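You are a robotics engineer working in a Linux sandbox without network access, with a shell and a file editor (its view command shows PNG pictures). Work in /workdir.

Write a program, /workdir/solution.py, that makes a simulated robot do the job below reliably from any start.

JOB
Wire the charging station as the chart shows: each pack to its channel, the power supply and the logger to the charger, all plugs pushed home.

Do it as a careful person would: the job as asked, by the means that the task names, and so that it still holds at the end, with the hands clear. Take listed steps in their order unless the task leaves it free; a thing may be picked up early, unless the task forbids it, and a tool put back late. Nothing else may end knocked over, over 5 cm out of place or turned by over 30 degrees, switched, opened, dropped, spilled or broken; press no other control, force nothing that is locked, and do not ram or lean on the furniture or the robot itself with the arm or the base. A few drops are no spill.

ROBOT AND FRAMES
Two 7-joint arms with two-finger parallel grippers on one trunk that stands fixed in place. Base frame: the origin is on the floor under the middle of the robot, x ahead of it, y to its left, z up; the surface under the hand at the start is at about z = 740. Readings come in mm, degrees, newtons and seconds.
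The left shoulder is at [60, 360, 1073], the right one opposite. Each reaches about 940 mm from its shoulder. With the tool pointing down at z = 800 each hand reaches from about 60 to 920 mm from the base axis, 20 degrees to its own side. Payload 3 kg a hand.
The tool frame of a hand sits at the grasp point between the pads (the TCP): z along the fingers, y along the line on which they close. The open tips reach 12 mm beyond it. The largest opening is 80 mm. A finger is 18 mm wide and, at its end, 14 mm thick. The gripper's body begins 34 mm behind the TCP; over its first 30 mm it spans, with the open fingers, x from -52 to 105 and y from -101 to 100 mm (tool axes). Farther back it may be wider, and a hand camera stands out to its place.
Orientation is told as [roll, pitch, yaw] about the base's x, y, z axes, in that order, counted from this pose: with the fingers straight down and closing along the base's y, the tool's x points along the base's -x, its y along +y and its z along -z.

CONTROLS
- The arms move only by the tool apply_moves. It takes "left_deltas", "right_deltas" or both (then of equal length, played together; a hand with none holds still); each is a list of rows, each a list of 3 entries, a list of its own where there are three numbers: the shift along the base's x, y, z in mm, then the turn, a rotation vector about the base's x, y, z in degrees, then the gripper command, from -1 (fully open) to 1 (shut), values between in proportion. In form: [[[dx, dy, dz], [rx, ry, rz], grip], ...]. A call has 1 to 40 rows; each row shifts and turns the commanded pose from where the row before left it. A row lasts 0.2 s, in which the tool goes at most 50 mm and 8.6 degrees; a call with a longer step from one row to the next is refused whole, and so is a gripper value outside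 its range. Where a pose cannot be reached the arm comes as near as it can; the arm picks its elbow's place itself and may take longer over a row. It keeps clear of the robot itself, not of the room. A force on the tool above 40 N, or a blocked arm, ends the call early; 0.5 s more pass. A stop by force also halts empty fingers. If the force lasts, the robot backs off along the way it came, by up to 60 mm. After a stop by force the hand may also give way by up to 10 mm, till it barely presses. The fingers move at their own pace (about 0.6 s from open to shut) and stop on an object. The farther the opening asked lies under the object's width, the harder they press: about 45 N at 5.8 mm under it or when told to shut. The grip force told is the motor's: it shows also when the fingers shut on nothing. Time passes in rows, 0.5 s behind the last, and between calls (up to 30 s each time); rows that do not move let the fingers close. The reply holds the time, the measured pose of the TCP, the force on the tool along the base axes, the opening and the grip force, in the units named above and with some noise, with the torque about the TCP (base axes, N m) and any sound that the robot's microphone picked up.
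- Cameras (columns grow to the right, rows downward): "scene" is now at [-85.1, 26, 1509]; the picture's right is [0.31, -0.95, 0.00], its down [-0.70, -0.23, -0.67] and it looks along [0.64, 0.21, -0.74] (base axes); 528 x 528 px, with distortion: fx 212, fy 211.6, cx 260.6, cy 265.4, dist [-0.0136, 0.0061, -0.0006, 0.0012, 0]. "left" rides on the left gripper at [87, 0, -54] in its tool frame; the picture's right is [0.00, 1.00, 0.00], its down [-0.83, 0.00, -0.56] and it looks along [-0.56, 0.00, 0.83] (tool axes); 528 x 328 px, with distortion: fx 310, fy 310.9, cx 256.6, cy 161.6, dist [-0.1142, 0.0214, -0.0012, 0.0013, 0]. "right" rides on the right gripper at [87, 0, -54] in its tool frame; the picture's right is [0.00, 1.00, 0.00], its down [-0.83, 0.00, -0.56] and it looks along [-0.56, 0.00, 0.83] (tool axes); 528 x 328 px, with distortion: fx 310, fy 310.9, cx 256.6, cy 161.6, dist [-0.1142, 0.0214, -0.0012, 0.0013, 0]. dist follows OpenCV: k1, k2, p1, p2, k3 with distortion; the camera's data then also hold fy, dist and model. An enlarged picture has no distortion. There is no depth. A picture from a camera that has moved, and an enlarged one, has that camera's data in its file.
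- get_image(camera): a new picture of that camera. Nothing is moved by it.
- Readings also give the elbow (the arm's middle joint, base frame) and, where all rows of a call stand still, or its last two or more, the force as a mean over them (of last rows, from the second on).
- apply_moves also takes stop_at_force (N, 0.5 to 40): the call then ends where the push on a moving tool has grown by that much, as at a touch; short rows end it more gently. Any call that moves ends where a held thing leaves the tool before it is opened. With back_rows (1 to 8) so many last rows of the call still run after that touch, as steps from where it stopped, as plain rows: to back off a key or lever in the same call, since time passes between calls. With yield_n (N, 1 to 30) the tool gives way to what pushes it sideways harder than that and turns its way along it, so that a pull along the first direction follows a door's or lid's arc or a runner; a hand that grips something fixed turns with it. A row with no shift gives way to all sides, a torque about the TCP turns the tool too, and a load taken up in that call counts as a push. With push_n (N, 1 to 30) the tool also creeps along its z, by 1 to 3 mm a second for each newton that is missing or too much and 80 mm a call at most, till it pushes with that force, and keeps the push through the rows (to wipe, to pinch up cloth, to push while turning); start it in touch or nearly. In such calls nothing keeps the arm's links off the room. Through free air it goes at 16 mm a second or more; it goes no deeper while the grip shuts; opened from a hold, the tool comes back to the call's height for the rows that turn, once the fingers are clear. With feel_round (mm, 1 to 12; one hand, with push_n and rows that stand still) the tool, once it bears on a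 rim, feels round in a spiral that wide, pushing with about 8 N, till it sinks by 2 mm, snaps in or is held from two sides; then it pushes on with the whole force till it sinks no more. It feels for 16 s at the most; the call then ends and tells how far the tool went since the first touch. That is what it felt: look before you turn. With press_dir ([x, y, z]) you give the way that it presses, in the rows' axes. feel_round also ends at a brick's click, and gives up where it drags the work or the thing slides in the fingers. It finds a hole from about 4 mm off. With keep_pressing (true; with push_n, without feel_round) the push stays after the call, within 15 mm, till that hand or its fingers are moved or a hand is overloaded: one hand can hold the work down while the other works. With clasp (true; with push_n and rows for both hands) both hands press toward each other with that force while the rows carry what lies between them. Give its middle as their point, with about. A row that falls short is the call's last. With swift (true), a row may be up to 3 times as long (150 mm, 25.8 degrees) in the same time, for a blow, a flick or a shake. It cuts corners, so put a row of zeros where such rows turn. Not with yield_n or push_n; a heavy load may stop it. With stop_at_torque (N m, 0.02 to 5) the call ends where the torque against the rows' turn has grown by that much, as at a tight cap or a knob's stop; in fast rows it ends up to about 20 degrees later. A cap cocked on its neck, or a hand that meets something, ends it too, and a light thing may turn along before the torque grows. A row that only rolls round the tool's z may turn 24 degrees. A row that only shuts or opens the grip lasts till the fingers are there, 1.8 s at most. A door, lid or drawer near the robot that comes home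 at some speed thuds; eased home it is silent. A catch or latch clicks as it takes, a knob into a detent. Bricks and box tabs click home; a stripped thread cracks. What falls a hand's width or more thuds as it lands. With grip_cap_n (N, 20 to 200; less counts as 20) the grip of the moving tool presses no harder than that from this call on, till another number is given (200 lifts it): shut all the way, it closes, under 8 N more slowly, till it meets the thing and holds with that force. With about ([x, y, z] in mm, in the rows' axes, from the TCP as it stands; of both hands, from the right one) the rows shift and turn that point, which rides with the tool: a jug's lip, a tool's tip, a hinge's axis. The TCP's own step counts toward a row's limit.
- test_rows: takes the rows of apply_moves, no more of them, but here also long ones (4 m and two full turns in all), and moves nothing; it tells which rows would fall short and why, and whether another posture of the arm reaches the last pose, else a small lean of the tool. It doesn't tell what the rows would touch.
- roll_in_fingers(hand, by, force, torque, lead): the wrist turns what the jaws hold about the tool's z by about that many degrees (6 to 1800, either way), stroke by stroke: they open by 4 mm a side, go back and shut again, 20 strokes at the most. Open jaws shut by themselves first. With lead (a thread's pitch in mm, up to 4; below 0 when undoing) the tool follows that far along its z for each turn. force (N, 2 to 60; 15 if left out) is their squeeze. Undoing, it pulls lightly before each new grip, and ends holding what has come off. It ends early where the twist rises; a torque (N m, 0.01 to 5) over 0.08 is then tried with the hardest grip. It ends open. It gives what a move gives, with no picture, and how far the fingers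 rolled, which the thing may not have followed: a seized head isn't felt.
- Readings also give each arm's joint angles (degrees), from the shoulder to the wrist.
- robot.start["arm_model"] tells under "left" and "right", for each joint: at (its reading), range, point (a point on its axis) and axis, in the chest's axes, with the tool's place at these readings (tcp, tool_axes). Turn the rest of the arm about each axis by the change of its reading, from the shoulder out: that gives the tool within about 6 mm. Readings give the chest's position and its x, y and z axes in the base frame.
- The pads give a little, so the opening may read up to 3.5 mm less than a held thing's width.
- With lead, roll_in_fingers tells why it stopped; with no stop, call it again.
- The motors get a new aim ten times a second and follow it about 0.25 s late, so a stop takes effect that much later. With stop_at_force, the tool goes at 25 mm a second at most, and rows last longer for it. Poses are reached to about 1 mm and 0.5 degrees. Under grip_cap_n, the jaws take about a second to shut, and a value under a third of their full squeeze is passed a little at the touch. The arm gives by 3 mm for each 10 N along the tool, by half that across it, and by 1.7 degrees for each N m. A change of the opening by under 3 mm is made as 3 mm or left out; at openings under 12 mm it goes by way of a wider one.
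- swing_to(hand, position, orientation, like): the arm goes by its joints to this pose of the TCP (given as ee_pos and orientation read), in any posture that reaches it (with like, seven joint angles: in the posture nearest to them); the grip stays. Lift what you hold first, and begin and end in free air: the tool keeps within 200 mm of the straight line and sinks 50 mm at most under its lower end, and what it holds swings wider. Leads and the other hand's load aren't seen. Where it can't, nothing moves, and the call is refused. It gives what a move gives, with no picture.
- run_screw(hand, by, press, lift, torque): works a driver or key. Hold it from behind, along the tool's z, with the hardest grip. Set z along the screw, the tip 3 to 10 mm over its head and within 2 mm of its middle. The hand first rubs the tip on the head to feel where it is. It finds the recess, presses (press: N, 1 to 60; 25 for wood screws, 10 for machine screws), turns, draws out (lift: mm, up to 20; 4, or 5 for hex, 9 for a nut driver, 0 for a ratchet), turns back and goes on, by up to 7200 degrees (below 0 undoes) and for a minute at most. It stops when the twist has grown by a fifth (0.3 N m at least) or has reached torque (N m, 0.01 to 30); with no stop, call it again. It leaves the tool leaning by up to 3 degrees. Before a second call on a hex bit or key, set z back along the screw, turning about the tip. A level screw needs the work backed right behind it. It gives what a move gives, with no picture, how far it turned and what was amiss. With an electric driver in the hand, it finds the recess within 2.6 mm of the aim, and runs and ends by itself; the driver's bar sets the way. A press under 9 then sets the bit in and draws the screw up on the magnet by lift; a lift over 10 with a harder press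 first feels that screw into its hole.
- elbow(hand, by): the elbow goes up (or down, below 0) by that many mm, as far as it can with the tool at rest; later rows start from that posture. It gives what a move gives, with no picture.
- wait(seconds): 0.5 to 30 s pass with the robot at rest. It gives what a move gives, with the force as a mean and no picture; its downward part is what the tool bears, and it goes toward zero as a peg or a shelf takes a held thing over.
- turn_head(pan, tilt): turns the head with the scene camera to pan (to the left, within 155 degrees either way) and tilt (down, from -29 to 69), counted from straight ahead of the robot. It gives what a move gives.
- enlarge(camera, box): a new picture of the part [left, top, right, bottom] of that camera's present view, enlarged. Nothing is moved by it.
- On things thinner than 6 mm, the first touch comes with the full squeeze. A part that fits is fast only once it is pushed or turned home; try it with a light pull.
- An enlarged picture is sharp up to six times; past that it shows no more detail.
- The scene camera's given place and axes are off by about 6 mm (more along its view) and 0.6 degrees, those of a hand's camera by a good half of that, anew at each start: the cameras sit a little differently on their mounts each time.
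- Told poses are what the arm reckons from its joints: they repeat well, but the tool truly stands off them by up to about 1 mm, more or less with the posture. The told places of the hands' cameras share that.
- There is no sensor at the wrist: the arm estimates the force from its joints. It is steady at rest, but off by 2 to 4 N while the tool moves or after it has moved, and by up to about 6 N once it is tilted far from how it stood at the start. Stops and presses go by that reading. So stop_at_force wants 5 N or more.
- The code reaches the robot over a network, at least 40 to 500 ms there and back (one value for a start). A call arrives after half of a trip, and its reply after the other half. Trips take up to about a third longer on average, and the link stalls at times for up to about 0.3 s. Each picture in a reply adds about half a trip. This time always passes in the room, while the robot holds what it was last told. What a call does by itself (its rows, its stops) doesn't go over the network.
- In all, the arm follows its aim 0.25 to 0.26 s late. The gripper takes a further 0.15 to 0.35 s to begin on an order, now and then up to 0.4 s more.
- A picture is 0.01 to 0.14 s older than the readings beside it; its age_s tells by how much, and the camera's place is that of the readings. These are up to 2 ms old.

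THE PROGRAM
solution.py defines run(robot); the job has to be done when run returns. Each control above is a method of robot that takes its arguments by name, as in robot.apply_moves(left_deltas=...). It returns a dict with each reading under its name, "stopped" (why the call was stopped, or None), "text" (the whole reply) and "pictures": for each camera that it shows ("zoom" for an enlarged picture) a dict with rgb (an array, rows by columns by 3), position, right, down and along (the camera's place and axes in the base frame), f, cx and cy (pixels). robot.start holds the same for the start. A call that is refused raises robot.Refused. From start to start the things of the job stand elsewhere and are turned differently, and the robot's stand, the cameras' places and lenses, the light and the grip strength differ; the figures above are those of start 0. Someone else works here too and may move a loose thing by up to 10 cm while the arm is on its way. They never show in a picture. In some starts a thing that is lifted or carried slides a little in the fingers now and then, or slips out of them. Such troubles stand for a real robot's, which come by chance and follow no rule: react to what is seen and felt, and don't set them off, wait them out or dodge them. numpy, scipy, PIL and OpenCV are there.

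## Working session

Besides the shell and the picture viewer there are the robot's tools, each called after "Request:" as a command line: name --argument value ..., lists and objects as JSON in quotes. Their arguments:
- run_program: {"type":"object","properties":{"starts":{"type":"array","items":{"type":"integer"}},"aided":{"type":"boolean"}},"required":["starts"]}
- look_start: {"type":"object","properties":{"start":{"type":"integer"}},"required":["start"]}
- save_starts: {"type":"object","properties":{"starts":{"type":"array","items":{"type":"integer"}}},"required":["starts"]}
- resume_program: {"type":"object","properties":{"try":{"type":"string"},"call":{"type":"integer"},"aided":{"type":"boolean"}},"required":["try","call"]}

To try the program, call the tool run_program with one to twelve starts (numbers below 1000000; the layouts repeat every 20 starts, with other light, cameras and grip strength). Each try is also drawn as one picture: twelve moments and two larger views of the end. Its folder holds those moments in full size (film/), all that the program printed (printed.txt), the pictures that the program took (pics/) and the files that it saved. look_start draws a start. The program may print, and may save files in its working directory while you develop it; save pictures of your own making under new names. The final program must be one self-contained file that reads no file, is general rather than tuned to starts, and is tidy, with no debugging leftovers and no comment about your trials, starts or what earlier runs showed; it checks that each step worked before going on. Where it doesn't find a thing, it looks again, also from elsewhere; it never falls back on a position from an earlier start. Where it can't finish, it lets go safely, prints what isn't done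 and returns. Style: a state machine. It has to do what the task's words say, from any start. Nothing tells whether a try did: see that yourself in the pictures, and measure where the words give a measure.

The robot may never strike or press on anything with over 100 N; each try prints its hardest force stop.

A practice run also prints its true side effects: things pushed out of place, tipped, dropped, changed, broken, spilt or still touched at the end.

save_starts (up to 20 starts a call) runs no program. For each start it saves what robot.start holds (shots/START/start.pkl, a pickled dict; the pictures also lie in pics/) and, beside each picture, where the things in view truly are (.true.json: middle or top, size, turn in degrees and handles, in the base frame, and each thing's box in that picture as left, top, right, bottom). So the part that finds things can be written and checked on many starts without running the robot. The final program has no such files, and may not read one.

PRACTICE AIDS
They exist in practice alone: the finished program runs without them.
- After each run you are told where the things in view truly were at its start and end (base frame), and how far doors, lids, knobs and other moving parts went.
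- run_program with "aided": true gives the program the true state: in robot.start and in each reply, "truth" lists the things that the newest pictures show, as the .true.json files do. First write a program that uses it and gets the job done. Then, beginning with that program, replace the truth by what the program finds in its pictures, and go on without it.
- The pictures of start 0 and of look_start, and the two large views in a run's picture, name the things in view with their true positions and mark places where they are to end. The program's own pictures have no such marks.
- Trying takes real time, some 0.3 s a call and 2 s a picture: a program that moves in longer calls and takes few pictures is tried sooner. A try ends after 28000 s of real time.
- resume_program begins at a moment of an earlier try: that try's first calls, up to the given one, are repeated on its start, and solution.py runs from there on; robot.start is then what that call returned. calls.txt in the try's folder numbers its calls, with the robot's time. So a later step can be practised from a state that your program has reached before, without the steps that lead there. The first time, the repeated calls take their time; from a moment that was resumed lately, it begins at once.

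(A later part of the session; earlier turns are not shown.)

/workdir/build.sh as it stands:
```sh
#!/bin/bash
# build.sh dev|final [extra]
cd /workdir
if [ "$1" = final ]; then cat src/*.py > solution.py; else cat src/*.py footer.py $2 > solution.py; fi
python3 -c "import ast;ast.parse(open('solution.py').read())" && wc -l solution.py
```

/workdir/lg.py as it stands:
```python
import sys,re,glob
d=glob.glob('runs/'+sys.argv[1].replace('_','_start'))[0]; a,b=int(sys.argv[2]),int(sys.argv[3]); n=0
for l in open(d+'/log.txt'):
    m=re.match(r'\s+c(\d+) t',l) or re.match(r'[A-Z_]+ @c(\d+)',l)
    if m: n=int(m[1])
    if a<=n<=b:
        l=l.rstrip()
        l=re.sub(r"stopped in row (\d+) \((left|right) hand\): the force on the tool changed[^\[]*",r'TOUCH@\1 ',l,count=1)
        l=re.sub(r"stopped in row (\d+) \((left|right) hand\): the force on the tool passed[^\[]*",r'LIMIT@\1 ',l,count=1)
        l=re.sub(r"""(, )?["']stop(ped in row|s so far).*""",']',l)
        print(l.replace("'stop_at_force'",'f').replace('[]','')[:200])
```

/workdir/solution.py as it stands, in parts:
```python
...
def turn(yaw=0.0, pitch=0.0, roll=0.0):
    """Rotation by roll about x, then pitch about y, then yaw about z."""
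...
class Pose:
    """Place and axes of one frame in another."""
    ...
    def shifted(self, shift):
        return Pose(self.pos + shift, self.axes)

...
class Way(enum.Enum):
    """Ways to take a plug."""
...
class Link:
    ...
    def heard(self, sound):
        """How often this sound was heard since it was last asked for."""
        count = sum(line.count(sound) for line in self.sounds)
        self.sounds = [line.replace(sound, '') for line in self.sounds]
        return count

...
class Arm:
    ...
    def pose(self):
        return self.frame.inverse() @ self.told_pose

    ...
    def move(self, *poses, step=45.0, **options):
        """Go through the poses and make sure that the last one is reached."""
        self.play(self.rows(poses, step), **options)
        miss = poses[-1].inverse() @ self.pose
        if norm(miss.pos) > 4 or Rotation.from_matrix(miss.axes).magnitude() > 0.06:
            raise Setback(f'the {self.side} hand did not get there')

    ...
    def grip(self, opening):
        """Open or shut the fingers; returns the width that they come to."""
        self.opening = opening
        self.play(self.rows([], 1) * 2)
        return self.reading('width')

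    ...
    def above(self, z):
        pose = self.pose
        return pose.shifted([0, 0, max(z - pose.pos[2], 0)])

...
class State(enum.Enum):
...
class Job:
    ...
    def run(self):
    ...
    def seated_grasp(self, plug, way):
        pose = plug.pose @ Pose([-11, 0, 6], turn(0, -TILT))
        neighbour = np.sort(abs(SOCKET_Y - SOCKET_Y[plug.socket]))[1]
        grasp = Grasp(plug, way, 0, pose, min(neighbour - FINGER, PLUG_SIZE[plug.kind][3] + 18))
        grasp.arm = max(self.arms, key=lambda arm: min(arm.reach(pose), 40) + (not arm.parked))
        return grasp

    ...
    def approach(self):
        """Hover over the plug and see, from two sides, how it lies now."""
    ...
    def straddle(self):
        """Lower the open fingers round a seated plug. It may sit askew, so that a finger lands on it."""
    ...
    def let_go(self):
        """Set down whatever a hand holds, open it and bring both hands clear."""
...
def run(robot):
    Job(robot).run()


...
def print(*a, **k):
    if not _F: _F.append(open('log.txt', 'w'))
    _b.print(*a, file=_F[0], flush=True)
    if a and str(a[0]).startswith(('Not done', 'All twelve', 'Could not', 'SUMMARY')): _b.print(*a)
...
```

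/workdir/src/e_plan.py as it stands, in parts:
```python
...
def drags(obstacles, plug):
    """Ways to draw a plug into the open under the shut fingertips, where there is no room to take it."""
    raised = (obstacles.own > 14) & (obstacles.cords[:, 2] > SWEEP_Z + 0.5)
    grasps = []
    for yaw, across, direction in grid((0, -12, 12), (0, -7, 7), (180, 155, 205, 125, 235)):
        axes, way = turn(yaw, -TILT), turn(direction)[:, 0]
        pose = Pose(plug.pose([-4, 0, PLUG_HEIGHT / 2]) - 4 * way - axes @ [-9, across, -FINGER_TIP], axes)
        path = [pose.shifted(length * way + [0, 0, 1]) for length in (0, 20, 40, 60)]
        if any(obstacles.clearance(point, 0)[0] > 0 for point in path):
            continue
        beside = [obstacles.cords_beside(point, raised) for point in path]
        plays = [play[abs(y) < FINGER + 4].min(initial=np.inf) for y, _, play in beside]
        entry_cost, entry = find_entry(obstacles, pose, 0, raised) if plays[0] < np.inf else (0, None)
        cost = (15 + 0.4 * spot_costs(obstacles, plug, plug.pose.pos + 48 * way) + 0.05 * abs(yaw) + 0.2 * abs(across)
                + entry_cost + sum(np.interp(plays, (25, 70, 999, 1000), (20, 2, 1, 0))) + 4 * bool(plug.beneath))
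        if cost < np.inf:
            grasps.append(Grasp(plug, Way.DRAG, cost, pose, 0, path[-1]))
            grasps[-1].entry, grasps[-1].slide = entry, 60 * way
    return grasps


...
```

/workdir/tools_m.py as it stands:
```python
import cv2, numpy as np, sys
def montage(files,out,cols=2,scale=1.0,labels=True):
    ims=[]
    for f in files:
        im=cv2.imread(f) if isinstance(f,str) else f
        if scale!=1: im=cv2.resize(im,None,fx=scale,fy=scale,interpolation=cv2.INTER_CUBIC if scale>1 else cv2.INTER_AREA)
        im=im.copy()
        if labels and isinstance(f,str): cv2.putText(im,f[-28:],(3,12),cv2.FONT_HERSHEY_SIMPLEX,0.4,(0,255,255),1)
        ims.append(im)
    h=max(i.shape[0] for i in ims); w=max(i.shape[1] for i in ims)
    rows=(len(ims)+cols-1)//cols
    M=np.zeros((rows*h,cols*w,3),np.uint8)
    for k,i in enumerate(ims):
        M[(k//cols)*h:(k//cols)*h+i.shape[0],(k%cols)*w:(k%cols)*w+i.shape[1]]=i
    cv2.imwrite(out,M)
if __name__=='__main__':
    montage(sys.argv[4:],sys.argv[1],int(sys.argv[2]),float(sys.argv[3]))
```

View /workdir/runs/022_start81/film.png

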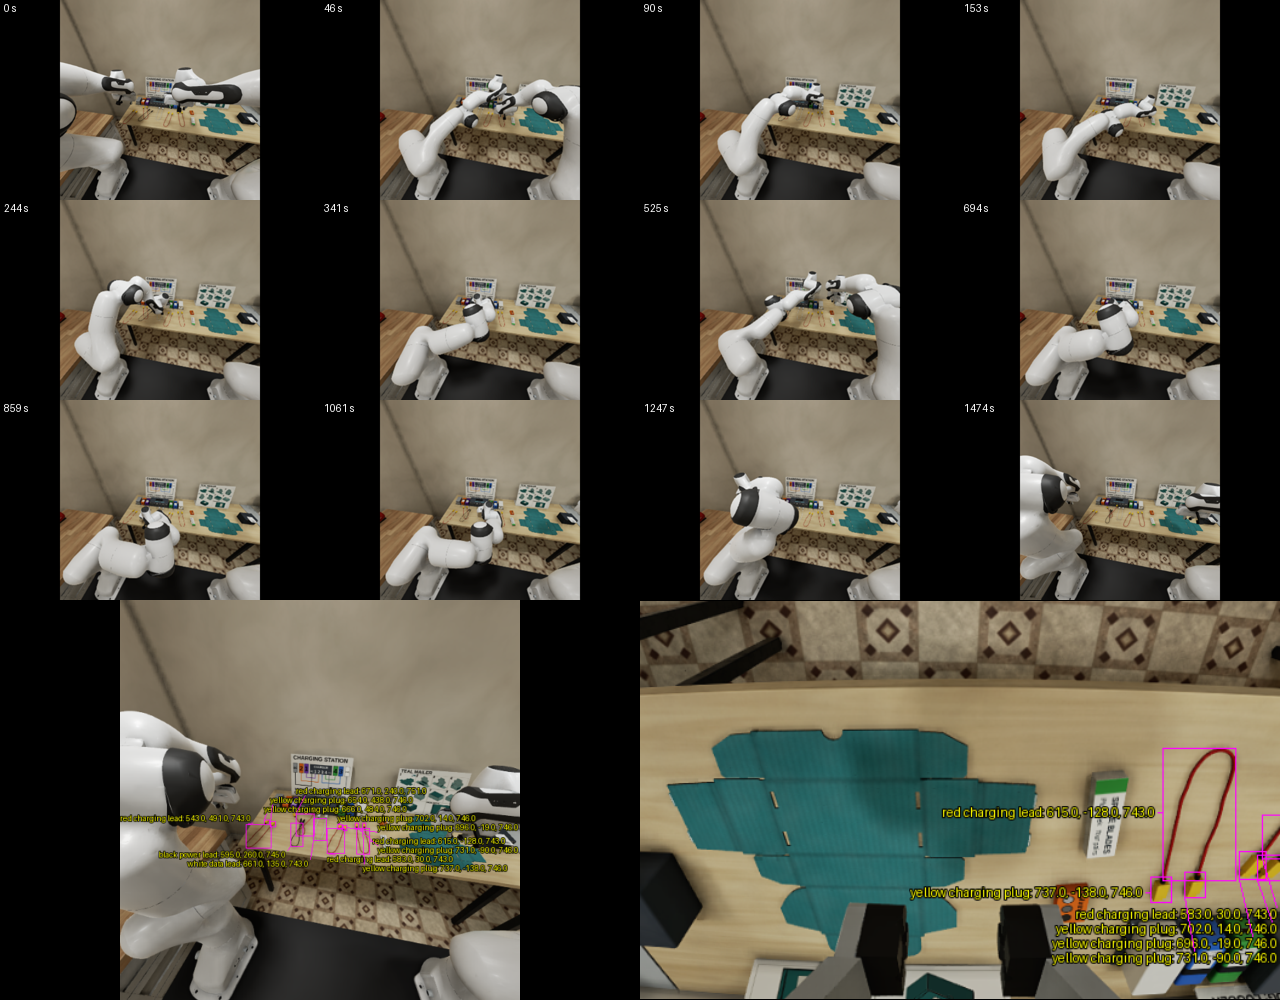

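```bash
cd /workdir; cut -c1-230 runs/022_start81/log.txt | head -70; wc -l runs/022_start81/calls.txt; sed -n '1,3p;100p;300p;500p;665,675p' runs/022_start81/calls.txt;  sed -n '1,3p;100p;300p;500p;665,675p' runs/020_start81/calls.txt
```

```text
SURVEY @c667
   c668 t1422.9 l n6 [-339.4  395.4  290.9] y0 p-0.0 w 20.0 F [-0.3, 0.6, -0.3] J -100 -36 67 138 38 64 -56   ['stops so far: 9, the hardest at 73 N']
   c669 t1424.4 ELBOW {'hand': 'left', 'by': 240} [101.0, 301.1, 1391.9] [460.1, 570.5, 1030.4] J [-72.4, -18.5, 43.2, 139.5, 15.6, 55.2, -39.4] None ['left hand out of reach, approached as far as the arm can: row 1', 'stops so fa
   c670 t1427.0 r n10 [-361.  -594.6  290.6] y-0 p0.2 w 25.0 F [0.7, 1.8, 0.8] J 10 -27 -18 151 -10 56 -1   ['stops so far: 9, the hardest at 73 N']
CHOOSE @c672
    rank 2b>5:2.7
    0a:S2! 0b:S4! 1a:S10! 1b:S6! 2a:S1! 2b:(-50,200,19)! 3a:S9! 3b:S7! 4a:S11! 4b:S8! 5a:S0! 5b:S3!
    -> 2b yellow PLUG_IN goal 5 left cost 5.9 [-57.4 197.6  14.9] yaw 19 tilt 15 open 29  SLIDE ENTRY [  5.9 -17.    0. ]
APPROACH @c672
   c673 t1432.8 l n10 [-57.4 197.1  85.4] y-23 p-7.8 w 29.0 F [-1.0, 1.1, -1.3] J -35 47 37 100 -37 38 -3   ['stops so far: 9, the hardest at 73 N']
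   c675 t1435.5 l n8 [-57.  198.   76.5] y19 p-15.3 w 29.0 F [-0.9, 0.4, -0.7] J -21 42 20 105 -40 25 47   ['stops so far: 9, the hardest at 73 N']
    near yellow [-50.9 200.5   6. ] 19 shift [-1.   0.2] 0 q 1 
TAKE @c676
   c677 t1437.9 l n2 [-57.1 198.2  76.5] y19 p-15.3 w 0.0 F [-1.0, 0.5, -0.7] J -21 42 20 105 -40 25 47   ['stops so far: 9, the hardest at 73 N']
   c678 t1442.3 l n19 [-58.2 198.4  27.5] y19 p-14.8 w 0.0 F [-0.3, -0.1, -1.0] J -18 47 16 102 -42 22 48 {'stop_at_force': 8}  ['stops so far: 9, the hardest at 73 N']
   c679 t1443.8 l n2 [-58.2 198.   27.5] y19 p-14.8 w 29.0 F [-0.3, 0.0, -0.7] J -18 47 16 102 -42 22 49   ['stops so far: 9, the hardest at 73 N']
   c680 t1446.0 l n8 [-58.5 198.4  15.4] y19 p-14.8 w 29.0 F [-0.7, -0.1, 0.1] J -17 49 15 101 -42 22 49 {'stop_at_force': 8}  ['stops so far: 9, the hardest at 73 N']
   c681 t1447.5 l n2 [-58.6 198.4  15.3] y19 p-15.3 w 16.2 F [-0.9, -0.2, 0.4] J -17 49 15 102 -43 21 50   ['stops so far: 9, the hardest at 73 N']
   c682 t1448.7 l n3 [-58.7 198.2  17.7] y19 p-15.3 w 16.2 F [-1.0, 0.2, -0.4] J -17 48 15 102 -43 21 50   ['stops so far: 9, the hardest at 73 N']
   c683 t1454.0 l n23 [-88.6 188.1  19.9] y19 p-15.3 w 16.2 F [-0.6, 0.3, -0.9] J -17 44 14 108 -47 18 55 {'stop_at_force': 6}  ['stops so far: 9, the hardest at 73 N']
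GAUGE @c683
   c684 t1458.2 l n18 [-55.1  20.2  61.8] y-0 p-14.7 w 16.2 F [-1.1, -0.2, -0.5] J -9 48 24 98 -43 28 42   ['stops so far: 9, the hardest at 73 N']
    gauge yellow exp [  5.3   0.  -11.2] 15.0 got [ 4.8 -0.2 -9.9] 15.0 q 69.9
INSERT @c685
   c686 t1460.5 l n5 [-29.2  19.6  40.1] y0 p-15.2 w 16.2 F [-1.2, -0.3, -0.1] J -7 54 23 90 -43 29 41   ['stops so far: 9, the hardest at 73 N']
   c687 t1464.5 l n27 [-17.   20.   41.5] y0 p-14.7 w 16.0 F [-5.3, -0.1, 2.3] J -7 55 24 87 -42 31 39 {'stop_at_force': 24} stopped in row 17 (left hand): the force on the tool changed by as much as was asked; the  ['heard: snap'
    push yellow 5 left OK dev [-0.8 -0.2  1.2]
RELEASE @c687
   c688 t1466.2 l n2 [-17.   20.   41.6] y0 p-14.7 w 25.0 F [-0.7, 0.0, 0.3] J -7 55 24 87 -42 31 39   ['stops so far: 9, the hardest at 73 N']
   c689 t1467.4 l n3 [-20.7  20.4  74.8] y0 p-14.7 w 25.0 F [-0.1, 1.2, -0.8] J -8 51 25 90 -40 33 38   ['stops so far: 9, the hardest at 73 N']
SURVEY @c689
   c690 t1470.1 l n10 [-20.5  20.2 199.6] y0 p-0.3 w 25.0 F [-0.4, -0.1, -1.1] J -11 47 34 76 -27 65 26   ['stops so far: 9, the hardest at 73 N']
   c691 t1473.5 l n14 [-340.2  395.9  289.7] y0 p-0.0 w 25.0 F [0.5, -0.3, -0.3] J -56 -15 27 140 8 54 -34   ['stops so far: 9, the hardest at 73 N']
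FINISH @c693
All twelve plugs are home.
696 runs/022_start81/calls.txt
1 1.8 s apply_moves
2 4.6 s apply_moves
3 4.8 s get_image
100 175.9 s apply_moves
300 619.7 s apply_moves
500 1061.3 s apply_moves
665 1414.8 s apply_moves
666 1417.6 s apply_moves
667 1420.4 s apply_moves
668 1420.5 s enlarge
669 1420.8 s enlarge
670 1421.0 s get_image
671 1422.9 s apply_moves
672 1424.4 s elbow
673 1427.0 s apply_moves
674 1427.2 s enlarge
675 1427.4 s enlarge
1 1.8 s apply_moves
2 4.6 s apply_moves
3 4.8 s get_image
100 198.1 s apply_moves
300 638.5 s apply_moves
500 1064.8 s apply_moves
665 1400.5 s apply_moves
666 1403.3 s apply_moves
667 1406.1 s apply_moves
668 1406.2 s enlarge
669 1406.4 s enlarge
670 1413.0 s apply_moves
671 1413.1 s get_image
672 1416.7 s apply_moves
673 1419.2 s apply_moves
674 1420.5 s apply_moves
675 1421.7 s apply_moves
```

```bash
cd /workdir; cat > x_drop.py <<'E'


def _EXTRA(job):
    job.run()
    for k, back, side in ((5, 16, 0), (2, 14, 8), (7, 16, -8), (3, 16, 0), (8, 16, 5)):
        if job.link.robot.n > 950 or not all(p.firm for p in job.plugs): break
        plug = next(p for p in job.plugs if p.socket == k)
        print('EXPERIMENT drop', k)
        job.grasp = job.seated_grasp(plug, Way.UNPLUG); arm = job.grasp.arm
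        try:
            job.approach(); job.straddle(); arm.grip(0)
            arm.move(arm.pose.shifted([-back, 0, 0]), step=2)
            job.link.heard('pop')
            arm.move(Pose(arm.pose.pos + [0, side, 0], turn(2 * side, -15)))
            arm.grip(27); arm.move(arm.above(76))
            plug.socket, plug.firm, plug.handled = None, False, True
        except Setback as e:
            print('EXPERIMENT failed', e); job.let_go()
        state = State.SURVEY; n = job.link.robot.n
        while state is not State.DONE:
            if state is State.CHOOSE and (job.link.robot.n > n + 260 or all(p.firm for p in job.plugs)): state = State.FINISH
            try: state = getattr(job, state.name.lower())()
            except Setback as e: print(f'{state.name}: {e}'); state = State.RECOVER
E
sed -i 's/cost = (15 + 0.4 \* spot_costs/cost = (DRAG_COST + 0.4 * spot_costs/' src/e_plan.py; echo "DRAG_COST = 8" > x_c.py; ./build.sh dev "x_c.py x_drop.py"; sed -i 's/cost = (DRAG_COST + 0.4 \* spot_costs/cost = (15 + 0.4 * spot_costs/' src/e_plan.py; grep -n DRAG_COST solution.py
```

```text
2114 solution.py
1098:        cost = (DRAG_COST + 0.4 * spot_costs(obstacles, plug, plug.pose.pos + 48 * way) + 0.05 * abs(yaw) + 0.2 * abs(across)
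2091:DRAG_COST = 8
```

Request:
run_program --starts '[86,70,75,87]' --aided true

```text
start 86: the program ran to its end; ended at 1321 s after 567 calls; force stops 0; side effects: none; picture: runs/023_start86/film.png
truly, at the start (base frame, mm): black power lead middle [504.0, 250.0, 749.0]; black power plug middle [620.0, 282.0, 746.0], turned -87.0 degrees; black power plug middle [622.0, 232.0, 746.0], turned -88.0 degrees; red charging lead middle [435.0, 344.0, 744.0]; yellow charging plug middle [531.0, 420.0, 746.0], turned -62.0 degrees; yellow charging plug middle [554.0, 377.0, 746.0], turned -65.0 degrees; red charging lead middle [439.0, 274.0, 743.0]; yellow charging plug middle [560.0, 281.0, 746.0], turned -97.0 degrees; yellow charging plug middle [558.0, 235.0, 746.0], turned -97.0 degrees; red charging lead middle [514.0, -69.0, 744.0]; yellow charging plug middle [612.0, 4.0, 746.0], turned -68.0 degrees; yellow charging plug middle [630.0, -40.0, 746.0], turned -68.0 degrees; red charging lead middle [414.0, -32.0, 743.0]; yellow charging plug middle [536.0, -41.0, 746.0], turned -106.0 degrees; yellow charging plug middle [524.0, -87.0, 746.0], turned -106.0 degrees; white data lead middle [439.0, 130.0, 743.0]
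truly, at the end (base frame, mm): black power lead middle [538.0, 311.0, 760.0]; black power plug middle [642.0, 225.0, 772.0], turned -90.0 degrees; red charging lead middle [532.0, 247.0, 756.0]; yellow charging plug middle [641.0, 145.0, 772.0], turned -90.0 degrees; red charging lead middle [527.0, 255.0, 754.0]; yellow charging plug middle [641.0, 290.0, 772.0], turned -90.0 degrees; yellow charging plug middle [641.0, 185.0, 772.0], turned -90.0 degrees; red charging lead middle [525.0, 3.0, 755.0]; yellow charging plug middle [641.0, 65.0, 772.0], turned -90.0 degrees; yellow charging plug middle [641.0, -40.0, 772.0], turned -90.0 degrees; red charging lead middle [532.0, 3.0, 759.0]; yellow charging plug middle [641.0, 105.0, 772.0], turned -90.0 degrees; yellow charging plug middle [641.0, -100.0, 772.0], turned -90.0 degrees; white data lead middle [531.0, -76.0, 756.0]; white data plug middle [641.0, 25.0, 772.0], turned -90.0 degrees; white data plug middle [641.0, -170.0, 772.0], turned -90.0 degrees
All twelve plugs are home.
All twelve plugs are home.
All twelve plugs are home.
All twelve plugs are home.
All twelve plugs are home.
All twelve plugs are home.

start 70: the program ran to its end; ended at 1273 s after 629 calls; force stops 1, the hardest at 40 N; side effects: none; picture: runs/023_start70/film.png
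truly, at the start (base frame, mm): black power lead middle [490.0, 165.0, 744.0]; black power plug middle [619.0, 167.0, 746.0], turned -99.0 degrees; black power plug middle [599.0, 115.0, 746.0], turned -101.0 degrees; red charging lead middle [484.0, 337.0, 743.0]; yellow charging plug middle [586.0, 405.0, 746.0], turned -67.0 degrees; yellow charging plug middle [605.0, 361.0, 746.0], turned -67.0 degrees; red charging lead middle [554.0, 328.0, 746.0]; yellow charging plug middle [665.0, 371.0, 746.0], turned -79.0 degrees; yellow charging plug middle [674.0, 323.0, 746.0], turned -79.0 degrees; red charging lead middle [444.0, 39.0, 743.0]; yellow charging plug middle [564.0, 62.0, 746.0], turned -90.0 degrees; yellow charging plug middle [564.0, 14.0, 746.0], turned -90.0 degrees; red charging lead middle [555.0, -49.0, 743.0]; yellow charging plug middle [670.0, -6.0, 746.0], turned -80.0 degrees; yellow charging plug middle [678.0, -53.0, 746.0], turned -80.0 degrees; white data lead middle [567.0, 186.0, 743.0]
truly, at the end (base frame, mm): black power lead middle [585.0, 306.0, 758.0]; black power plug middle [692.0, 225.0, 772.0], turned -90.0 degrees; red charging lead middle [582.0, 248.0, 756.0]; yellow charging plug middle [691.0, 350.0, 772.0], turned -90.0 degrees; yellow charging plug middle [691.0, 145.0, 772.0], turned -90.0 degrees; red charging lead middle [578.0, 264.0, 759.0]; yellow charging plug middle [691.0, 290.0, 772.0], turned -90.0 degrees; yellow charging plug middle [688.0, 186.0, 770.0], turned -92.0 degrees; red charging lead middle [574.0, 5.0, 753.0]; yellow charging plug middle [691.0, 65.0, 772.0], turned -90.0 degrees; yellow charging plug middle [691.0, -40.0, 772.0], turned -90.0 degrees; red charging lead middle [582.0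, 2.0, 757.0]; yellow charging plug middle [691.0, 105.0, 772.0], turned -90.0 degrees; yellow charging plug middle [691.0, -100.0, 772.0], turned -90.0 degrees; white data lead middle [581.0, -73.0, 756.0]; white data plug middle [691.0, 25.0, 772.0], turned -90.0 degrees
All twelve plugs are home.
All twelve plugs are home.
All twelve plugs are home.
All twelve plugs are home.
All twelve plugs are home.
All twelve plugs are home.

start 75: the program ran to its end; ended at 1061 s after 550 calls; force stops 1, the hardest at 40 N; side effects: none; picture: runs/023_start75/film.png
truly, at the start (base frame, mm): black power lead middle [420.0, 333.0, 743.0]; black power plug middle [540.0, 307.0, 746.0], turned -113.0 degrees; black power plug middle [521.0, 262.0, 746.0], turned -111.0 degrees; red charging lead middle [398.0, 471.0, 743.0]; yellow charging plug middle [504.0, 532.0, 746.0], turned -71.0 degrees; yellow charging plug middle [520.0, 487.0, 746.0], turned -71.0 degrees; red charging lead middle [376.0, 314.0, 745.0]; yellow charging plug middle [473.0, 392.0, 746.0], turned -58.0 degrees; yellow charging plug middle [489.0, 352.0, 746.0], turned -58.0 degrees; red charging lead middle [368.0, 99.0, 743.0]; yellow charging plug middle [490.0, 84.0, 746.0], turned -109.0 degrees; yellow charging plug middle [475.0, 38.0, 746.0], turned -109.0 degrees; red charging lead middle [434.0, -111.0, 743.0]; yellow charging plug middle [535.0, -41.0, 746.0], turned -66.0 degrees; yellow charging plug middle [555.0, -85.0, 746.0], turned -66.0 degrees; white data lead middle [378.0, 173.0, 743.0]
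truly, at the end (base frame, mm): black power lead middle [486.0, 409.0, 754.0]; black power plug middle [591.0, 520.0, 772.0], turned -90.0 degrees; black power plug middle [592.0, 325.0, 772.0], turned -90.0 degrees; red charging lead middle [474.0, 335.0, 753.0]; yellow charging plug middle [591.0, 390.0, 772.0], turned -90.0 degrees; yellow charging plug middle [590.0, 285.0, 771.0], turned -90.0 degrees; red charging lead middle [482.0, 352.0, 756.0]; yellow charging plug middle [591.0, 450.0, 772.0], turned -90.0 degrees; yellow charging plug middle [591.0, 245.0, 772.0], turned -90.0 degrees; red charging lead middle [491.0, 74.0, 756.0]; yellow charging plug middle [591.0, 205.0, 772.0], turned -90.0 degrees; yellow charging plug middle [591.0, 0.0, 772.0], turned -90.0 degrees; red charging lead middle [296.0, -429.0, 748.0]; yellow charging plug middle [410.0, -471.0, 751.0], turned 19.0 degrees; yellow charging plug middle [408.0, -417.0, 756.0], turned -153.0 degrees; white data lead middle [491.0, 16.0, 779.0]
All twelve plugs are home.
All twelve plugs are home.
All twelve plugs are home.
Not done: the right plug is not home in channel 4, the inner right pack

start 87: the program ran to its end; ended at 2055 s after 982 calls; force stops 6, the hardest at 40 N; side effects: none; picture: runs/023_start87/film.png
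truly, at the start (base frame, mm): black power lead middle [503.0, 149.0, 743.0]; black power plug middle [624.0, 175.0, 746.0], turned -89.0 degrees; black power plug middle [625.0, 127.0, 746.0], turned -89.0 degrees; red charging lead middle [498.0, 364.0, 743.0]; yellow charging plug middle [615.0, 404.0, 746.0], turned -85.0 degrees; yellow charging plug middle [620.0, 355.0, 746.0], turned -84.0 degrees; red charging lead middle [561.0, 325.0, 744.0]; yellow charging plug middle [677.0, 285.0, 746.0], turned -121.0 degrees; yellow charging plug middle [652.0, 243.0, 746.0], turned -121.0 degrees; red charging lead middle [452.0, -19.0, 743.0]; yellow charging plug middle [575.0, -15.0, 746.0], turned -100.0 degrees; yellow charging plug middle [567.0, -63.0, 746.0], turned -100.0 degrees; red charging lead middle [516.0, -147.0, 743.0]; yellow charging plug middle [631.0, -102.0, 746.0], turned -80.0 degrees; yellow charging plug middle [639.0, -149.0, 746.0], turned -80.0 degrees; white data lead middle [567.0, 9.0, 743.0]
truly, at the end (base frame, mm): black power lead middle [584.0, 312.0, 756.0]; black power plug middle [692.0, 420.0, 772.0], turned -90.0 degrees; black power plug middle [692.0, 225.0, 772.0], turned -90.0 degrees; red charging lead middle [589.0, 266.0, 759.0]; yellow charging plug middle [691.0, 350.0, 772.0], turned -90.0 degrees; yellow charging plug middle [691.0, 145.0, 772.0], turned -90.0 degrees; red charging lead middle [579.0, 227.0, 753.0]; yellow charging plug middle [691.0, 290.0, 772.0], turned -90.0 degrees; yellow charging plug middle [691.0, 185.0, 772.0], turned -90.0 degrees; red charging lead middle [578.0, 23.0, 756.0]; yellow charging plug middle [691.0, 65.0, 772.0], turned -90.0 degrees; yellow charging plug middle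 [691.0, -40.0, 772.0], turned -90.0 degrees; red charging lead middle [587.0, -8.0, 757.0]; yellow charging plug middle [691.0, 105.0, 772.0], turned -90.0 degrees; yellow charging plug middle [691.0, -100.0, 772.0], turned -90.0 degrees; white data lead middle [596.0, -39.0, 758.0]
All twelve plugs are home.
All twelve plugs are home.
All twelve plugs are home.
```

```bash
cd /workdir; for s in 86 70 75 87; do grep "fit_station" runs/023_start$s/log.txt | tail -2 | cut -c1-130; done; python3 show.py 023_75 | cut -c1-200
```

```text
    fit_station from [654.  121.4 740.4] to [654.  121.4 740. ] -0.42 mount [-2.3 -3.2  6.9] [ 0.4 -1.5 -0.9] pads 6 sightings []
    fit_station from [645.7 125.1 740. ] to [650.  125.6 740.4] 0.17 mount [-2.3 -3.6  7.1] [-2.5 -1.9 -1.9] pads 6 sightings [7, 
    fit_station from [702.2 124.  740.2] to [702.2 124.  740. ] 0.04 mount [ 3.5 -2.4  6.4] [0.4 1.5 0.7] pads 6 sightings []
    fit_station from [692.5 124.  740. ] to [700.9 124.2 739.2] -0.12 mount [ 3.7 -2.6  6.5] [-1.1  0.4  0.8] pads 6 sightings [7,
    fit_station from [601.3 212.2 739.9] to [601.3 212.2 740. ] -0.80 mount [-3.8 -0.6 14. ] [ 0.2 -0.6  1.7] pads 6 sightings []
    fit_station from [595.3 224.2 740. ] to [600.6 225.2 739.8] -0.07 mount [-4.  -0.8 14.3] [-1.5  1.4  1.7] pads 6 sightings [8,
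    fit_station from [712.1 131.1 739.8] to [712.1 131.1 740. ] 0.36 mount [  0.7  -0.6 -14.2] [0.1 0.1 2.7] pads 6 sightings []
    fit_station from [691.8 124.3 740. ] to [699.5 125.8 738.6] 0.14 mount [  0.6  -0.1 -14.3] [3.3 0.7 3.6] pads 6 sightings [7, 
c49 1b y PLUG_IN>6 l 0.0 |ok
c65 1a y PLUG_IN>10 r 0.0 |ok
c81 2b y PLUG_IN>7 l 0.0 |ok
c97 2a y PLUG_IN>9 l 1.9 |ok
c113 3b y PLUG_IN>1 l 0.0 |ok
c129 3a y PLUG_IN>5 l 2.6 |feel |ok
c146 5a b PLUG_IN>0 l 0.0 |ok
c162 4a w PLUG_IN>11 r 2.9 SLIDE ENTRY |ok
c183 4b w PLUG_IN>8 l 6.3 SLIDE ENTRY |ok
c204 5b b PULL>3 l 13.0
c217 5b b PLUG_IN>3 l 0.0 SLIDE |ok
c235 0b y PLUG_IN>4 l 5.8 SLIDE ENTRY |ok
c256 0a y PLUG_IN>2 l 0.0 |ok
c353 - b SECURE>0 l 0 |All twelve plugs are home. |POP@c358
c365 3a y PULL>5 l 18.1 ENTRY
c381 3a y PULL>5 l 9.4
c394 3a y PLUG_IN>5 l 0.0 |ok |All twelve plugs are home. |POP@c415
c423 0a y PLUG_IN>2 l 1.1 SLIDE |ok |All twelve plugs are home. |POP@c446
c453 2b y PULL>7 l 10.4
c466 2b y PULL>7 r 16.5 |POP@c477
c479 1a y PRESS>10 l 0.0 |PRESS: a yellow plug has come out
c489 1b y PRESS>6 l 0.0 |PRESS: a yellow plug has come out
c498 (unseen 2b) 2a y PRESS>9 l 0.0 |PRESS: a yellow plug has come out
c507 (unseen 2a,2b) 1a y PLUG_IN>10 l 0.3 (pitch -8 z 11) |feel |ok
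c524 (unseen 2a,2b) 1b y PLUG_IN>6 l 0.0 |ok
c540 (unseen 2a,2b)
c542 (unseen 2a,2b)
c545 (unseen 2a,2b)
c548 (unseen 2a,2b)
c550 (unseen 2a,2b) |Not done: the right plug is not home in channel 4, the inner right pack
```

```bash
cd /workdir; python3 show.py 023_70 | cut -c1-200;  python3 show.py 023_86 | cut -c1-200
```

```text
c50 3a y PLUG_IN>7 l 0.0 |ok
c66 2a y PLUG_IN>10 r 0.3 SLIDE |ok
c84 2b y PLUG_IN>6 l 0.5 (pitch -4 z 10) |ok
c100 3b y PLUG_IN>9 r 0.6 |ok
c116 5a b PULL>0 r 11.4
c128 5a b DRAG>0 l 9.9 SLIDE
c139 5a b SHIFT>0 l 10.9 |laydown
c152 4a w PULL>11 l 11.1
c164 4a w PLUG_IN>11 r 4.4 SLIDE ENTRY |ok
c185 4b w PLUG_IN>8 l 1.6 |ok
c201 0a y PLUG_IN>4 l 0.3 (pitch -4 z 10) |ok
c217 0b y PLUG_IN>2 l 1.1 (pitch -2 z 10) |ok
c235 5b b PULL>3 l 8.0
c248 5b b PLUG_IN>3 l 0.0 |ok
c264 1b y PLUG_IN>5 l 0.0 |TAKE: the fingers did not get a clean hold of the yellow lead
c275 1b y PLUG_IN>5 l 2.5 |ok
c291 1a y PLUG_IN>1 l 0.0 |ok
c307 5a b PLUG_IN>0 l 8.1 SLIDE ENTRY (pitch 0 z 10) |feel |MISS[-8.1 -0.7 -4.6] |INSERT: the left hand did not get there
c331 5a b PLUG_IN>0 l 2.5 |ok
c430 - y SECURE>1 l 0 |All twelve plugs are home. |POP@c435
c442 1b y PULL>5 l 16.6 ENTRY
c458 1b y PLUG_IN>5 l 6.3 SLIDE ENTRY |ok |All twelve plugs are home. |POP@c484
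c492 0b y PLUG_IN>2 l 2.8 SLIDE |ok |All twelve plugs are home. |POP@c515
c522 3a y PULL>7 l 8.1
c535 3a y PLUG_IN>7 l 2.1 ENTRY |ok |All twelve plugs are home. |POP@c559
c566 5b b PULL>3 l 13.8 ENTRY |APPROACH: the cord of the black plug is not where it was
c572 5b b PULL>3 l 12.9
c585 5b b PLUG_IN>3 l 0.7 |ok |All twelve plugs are home. |POP@c606
c613 4b w PLUG_IN>8 l 2.3 (pitch -2 z 10) |ok |All twelve plugs are home.
c49 0b y PLUG_IN>7 l 0.3 |ok
c65 0a y PLUG_IN>9 r 2.5 SLIDE |feel |ok
c84 5a b PLUG_IN>3 l 0.8 |ok
c100 3a y PLUG_IN>5 l 0.0 |ok
c117 3b y PLUG_IN>1 l 0.0 |ok
c133 1b y PLUG_IN>4 l 0.6 |ok
c149 5b b PLUG_IN>0 l 2.9 SLIDE |ok
c167 1a y PLUG_IN>2 l 0.0 |ok
c183 4b w PLUG_IN>11 r 5.5 SLIDE ENTRY |ok
c204 4a w PLUG_IN>8 l 2.4 |laydown
c219 4a w PLUG_IN>8 l 1.0 (pitch 8 z 10) |ok
c235 2b y PULL>10 l 9.9
c249 2b y PLUG_IN>10 r 2.8 |ok
c265 2a y PLUG_IN>6 l 7.8 SLIDE ENTRY |ok
c367 - b SECURE>0 l 0 |All twelve plugs are home. |POP@c372
c379 3a y PULL>5 l 14.1 ENTRY
c395 3a y PULL>5 l 9.3
c408 3a y PLUG_IN>5 l 2.0 SLIDE |ok |All twelve plugs are home. |POP@c431
c438 1a y PLUG_IN>2 l 3.1 SLIDE |ok |All twelve plugs are home. |POP@c461
c468 0b y PULL>7 l 7.7
c481 0b y PLUG_IN>7 l 0.4 |ok |All twelve plugs are home. |POP@c502
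c510 5a b PULL>3 l 9.1
c523 5a b PLUG_IN>3 l 0.2 |ok |All twelve plugs are home. |POP@c544
c551 4a w PLUG_IN>8 l 2.9 |ok |All twelve plugs are home.
```

```bash
cd /workdir; python3 lg.py 023_75 453 482 | cut -c1-200; python3 show.py 023_75 453 466 479 540 >/dev/null
```

```text
CHOOSE @c453
    rank 2b>7:15.9
    0a:S2 0b:S4 1a:S10 1b:S6 2a:S9 2b:(-15,-59,6) 3a:S5 3b:S1 4a:S11 4b:S8 5a:S0 5b:S3
    -> 2b yellow PULL goal 7 left cost 10.4 [-48.4 -62.7  14. ] yaw 5 tilt 12 open 13 [-100.3  -92.7   14. ]
APPROACH @c453
   c454 t854.7 l n13 [-48.  -63.8  74.8] y5 p-12.0 w 13.2 F [-3.4, -0.7, -0.5] J 75 34 -44 133 52 19 -7   
PINCH @c455
   c456 t858.2 l n14 [-48.  -62.8  20. ] y5 p-12.1 w 13.2 F [-1.8, 0.3, 0.8] J 65 40 -33 129 62 14 -15 {f: 8}  
   c457 t860.9 l n13 [-47.7 -63.2  13.4] y5 p-12.0 w 13.2 F [-2.6, 0.6, 1.0] J 64 41 -32 128 63 13 -16 {f: 6} TOUCH@11 
   c458 t862.2 l n2 [-47.7 -63.3  13.4] y5 p-12.0 w 2.3 F [-2.2, 0.6, 0.4] J 64 41 -32 128 63 13 -16   
PULL @c458
   c459 t863.4 l n3 [-47.8 -63.2  16.2] y5 p-12.0 w 2.3 F [-2.8, 0.5, -0.8] J 65 41 -33 129 63 14 -16   
   c460 t871.9 l n40 [-98.3 -91.9  21.6] y3 p-12.1 w 2.3 F [-1.7, 0.2, 1.3] J 70 36 -30 135 63 10 -14 {f: 6}  
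   c461 t873.1 l n3 [-100.7  -93.9   21.4] y3 p-12.0 w 2.3 F [-2.8, 0.5, -0.5] J 70 36 -30 135 63 9 -14 {f: 6}  
   c462 t874.4 l n2 [-100.7  -93.8   21.4] y3 p-12.0 w 13.2 F [-2.8, 0.7, -0.6] J 70 36 -30 135 63 9 -14   
SURVEY @c462
   c463 t877.4 l n12 [-55.4 -93.2 199.8] y3 p0.1 w 13.4 F [-2.9, 0.9, -0.2] J 90 20 -66 128 26 46 10   
   c464 t880.6 l n13 [-140.7  345.   290. ] y0 p-0.1 w 13.4 F [-2.1, -1.9, -1.2] J 111 18 -140 140 14 55 -39   
CHOOSE @c466
    rank 2b>7:16.4
    0a:S2 0b:S4 1a:S10 1b:S6 2a:S9 2b:(-16,-75,8) 3a:S5 3b:S1 4a:S11 4b:S8 5a:S0 5b:S3
    -> 2b yellow PULL goal 7 right cost 16.5 [-209.3 -139.6   12.4] yaw 71 tilt -0 open 12 [-200.5 -219.2   12.4]
APPROACH @c466
   c467 t887.2 r n15 [-210.4 -140.1   76.1] y71 p-0.1 w 12.2 F [0.6, 1.4, 0.1] J 26 29 26 125 -24 31 -2   
PINCH @c468
   c469 t890.7 r n14 [-208.2 -140.1   17.4] y71 p-0.2 w 12.2 F [-0.7, 0.3, -0.9] J 30 37 20 122 -29 25 2 {f: 8}  
   c470 t893.0 r n12 [-209.5 -140.1   12.5] y71 p0.2 w 12.2 F [-1.1, -1.1, 0.3] J 31 37 20 122 -29 25 2 {f: 6} TOUCH@9 
   c471 t894.4 r n2 [-209.4 -140.1   12.5] y71 p0.2 w 2.7 F [-0.5, -1.1, -0.2] J 31 37 20 122 -29 25 2   
PULL @c471
   c472 t895.5 r n3 [-208.9 -140.6   15.3] y71 p0.3 w 2.7 F [-0.3, -1.1, -0.7] J 31 37 20 122 -29 26 2   
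   c473 t904.1 r n40 [-201.7 -197.4   20.6] y61 p-0.1 w 2.7 F [-1.8, 1.0, 2.0] J 28 32 18 131 -27 20 8 {f: 6}  
   c474 t907.6 r n15 [-198.4 -219.9   20.1] y56 p-0.2 w 2.7 F [-1.7, 0.8, -0.5] J 26 30 16 134 -26 19 10 {f: 6}  
   c475 t908.8 r n2 [-198.5 -219.9   20.1] y56 p-0.2 w 12.6 F [-1.9, 0.6, -0.4] J 26 30 16 134 -26 19 10   
SURVEY @c475
   c476 t912.7 r n17 [ -55.7 -220.3  199.4] y56 p-0.2 w 12.6 F [-0.1, -0.2, -0.8] J 13 21 25 114 -11 48 -12   
   c477 t915.7 r n12 [-160.4 -645.3  290.7] y0 p0.1 w 12.6 F [-0.5, 1.4, -0.9] J -12 -26 3 151 2 55 -10   ['heard: pop, pop, pop']
CHOOSE @c479
    0a:S2? 0b:S4? 1a:S10? 1b:S6? 2a:S9? 2b:(-43,-62,1) 3a:S5? 3b:S1? 4a:S11? 4b:S8? 5a:S0? 5b:S3?
    -> 1a yellow PRESS goal 10 left cost 0.0 [ -20. -225.   38.] yaw 0 tilt 15 open 35
APPROACH @c479
   c480 t923.0 l n16 [ -19.7 -224.6   75.6] y0 p-14.8 w 35.5 F [-0.8, -0.3, -0.5] J 76 43 -39 115 39 23 13   
PRESS @c480
   c481 t924.1 l n3 [ -20.4 -224.9   57.4] y-0 p-15.3 w 35.5 F [-2.6, 1.1, 1.9] J 75 45 -36 114 40 21 12   
   c482 t926.5 l n9 [ -19.7 -225.6   38.2] y0 p-14.9 w 35.5 F [-2.1, -0.6, -0.5] J 73 47 -34 113 41 20 12 {f: 6}  
```

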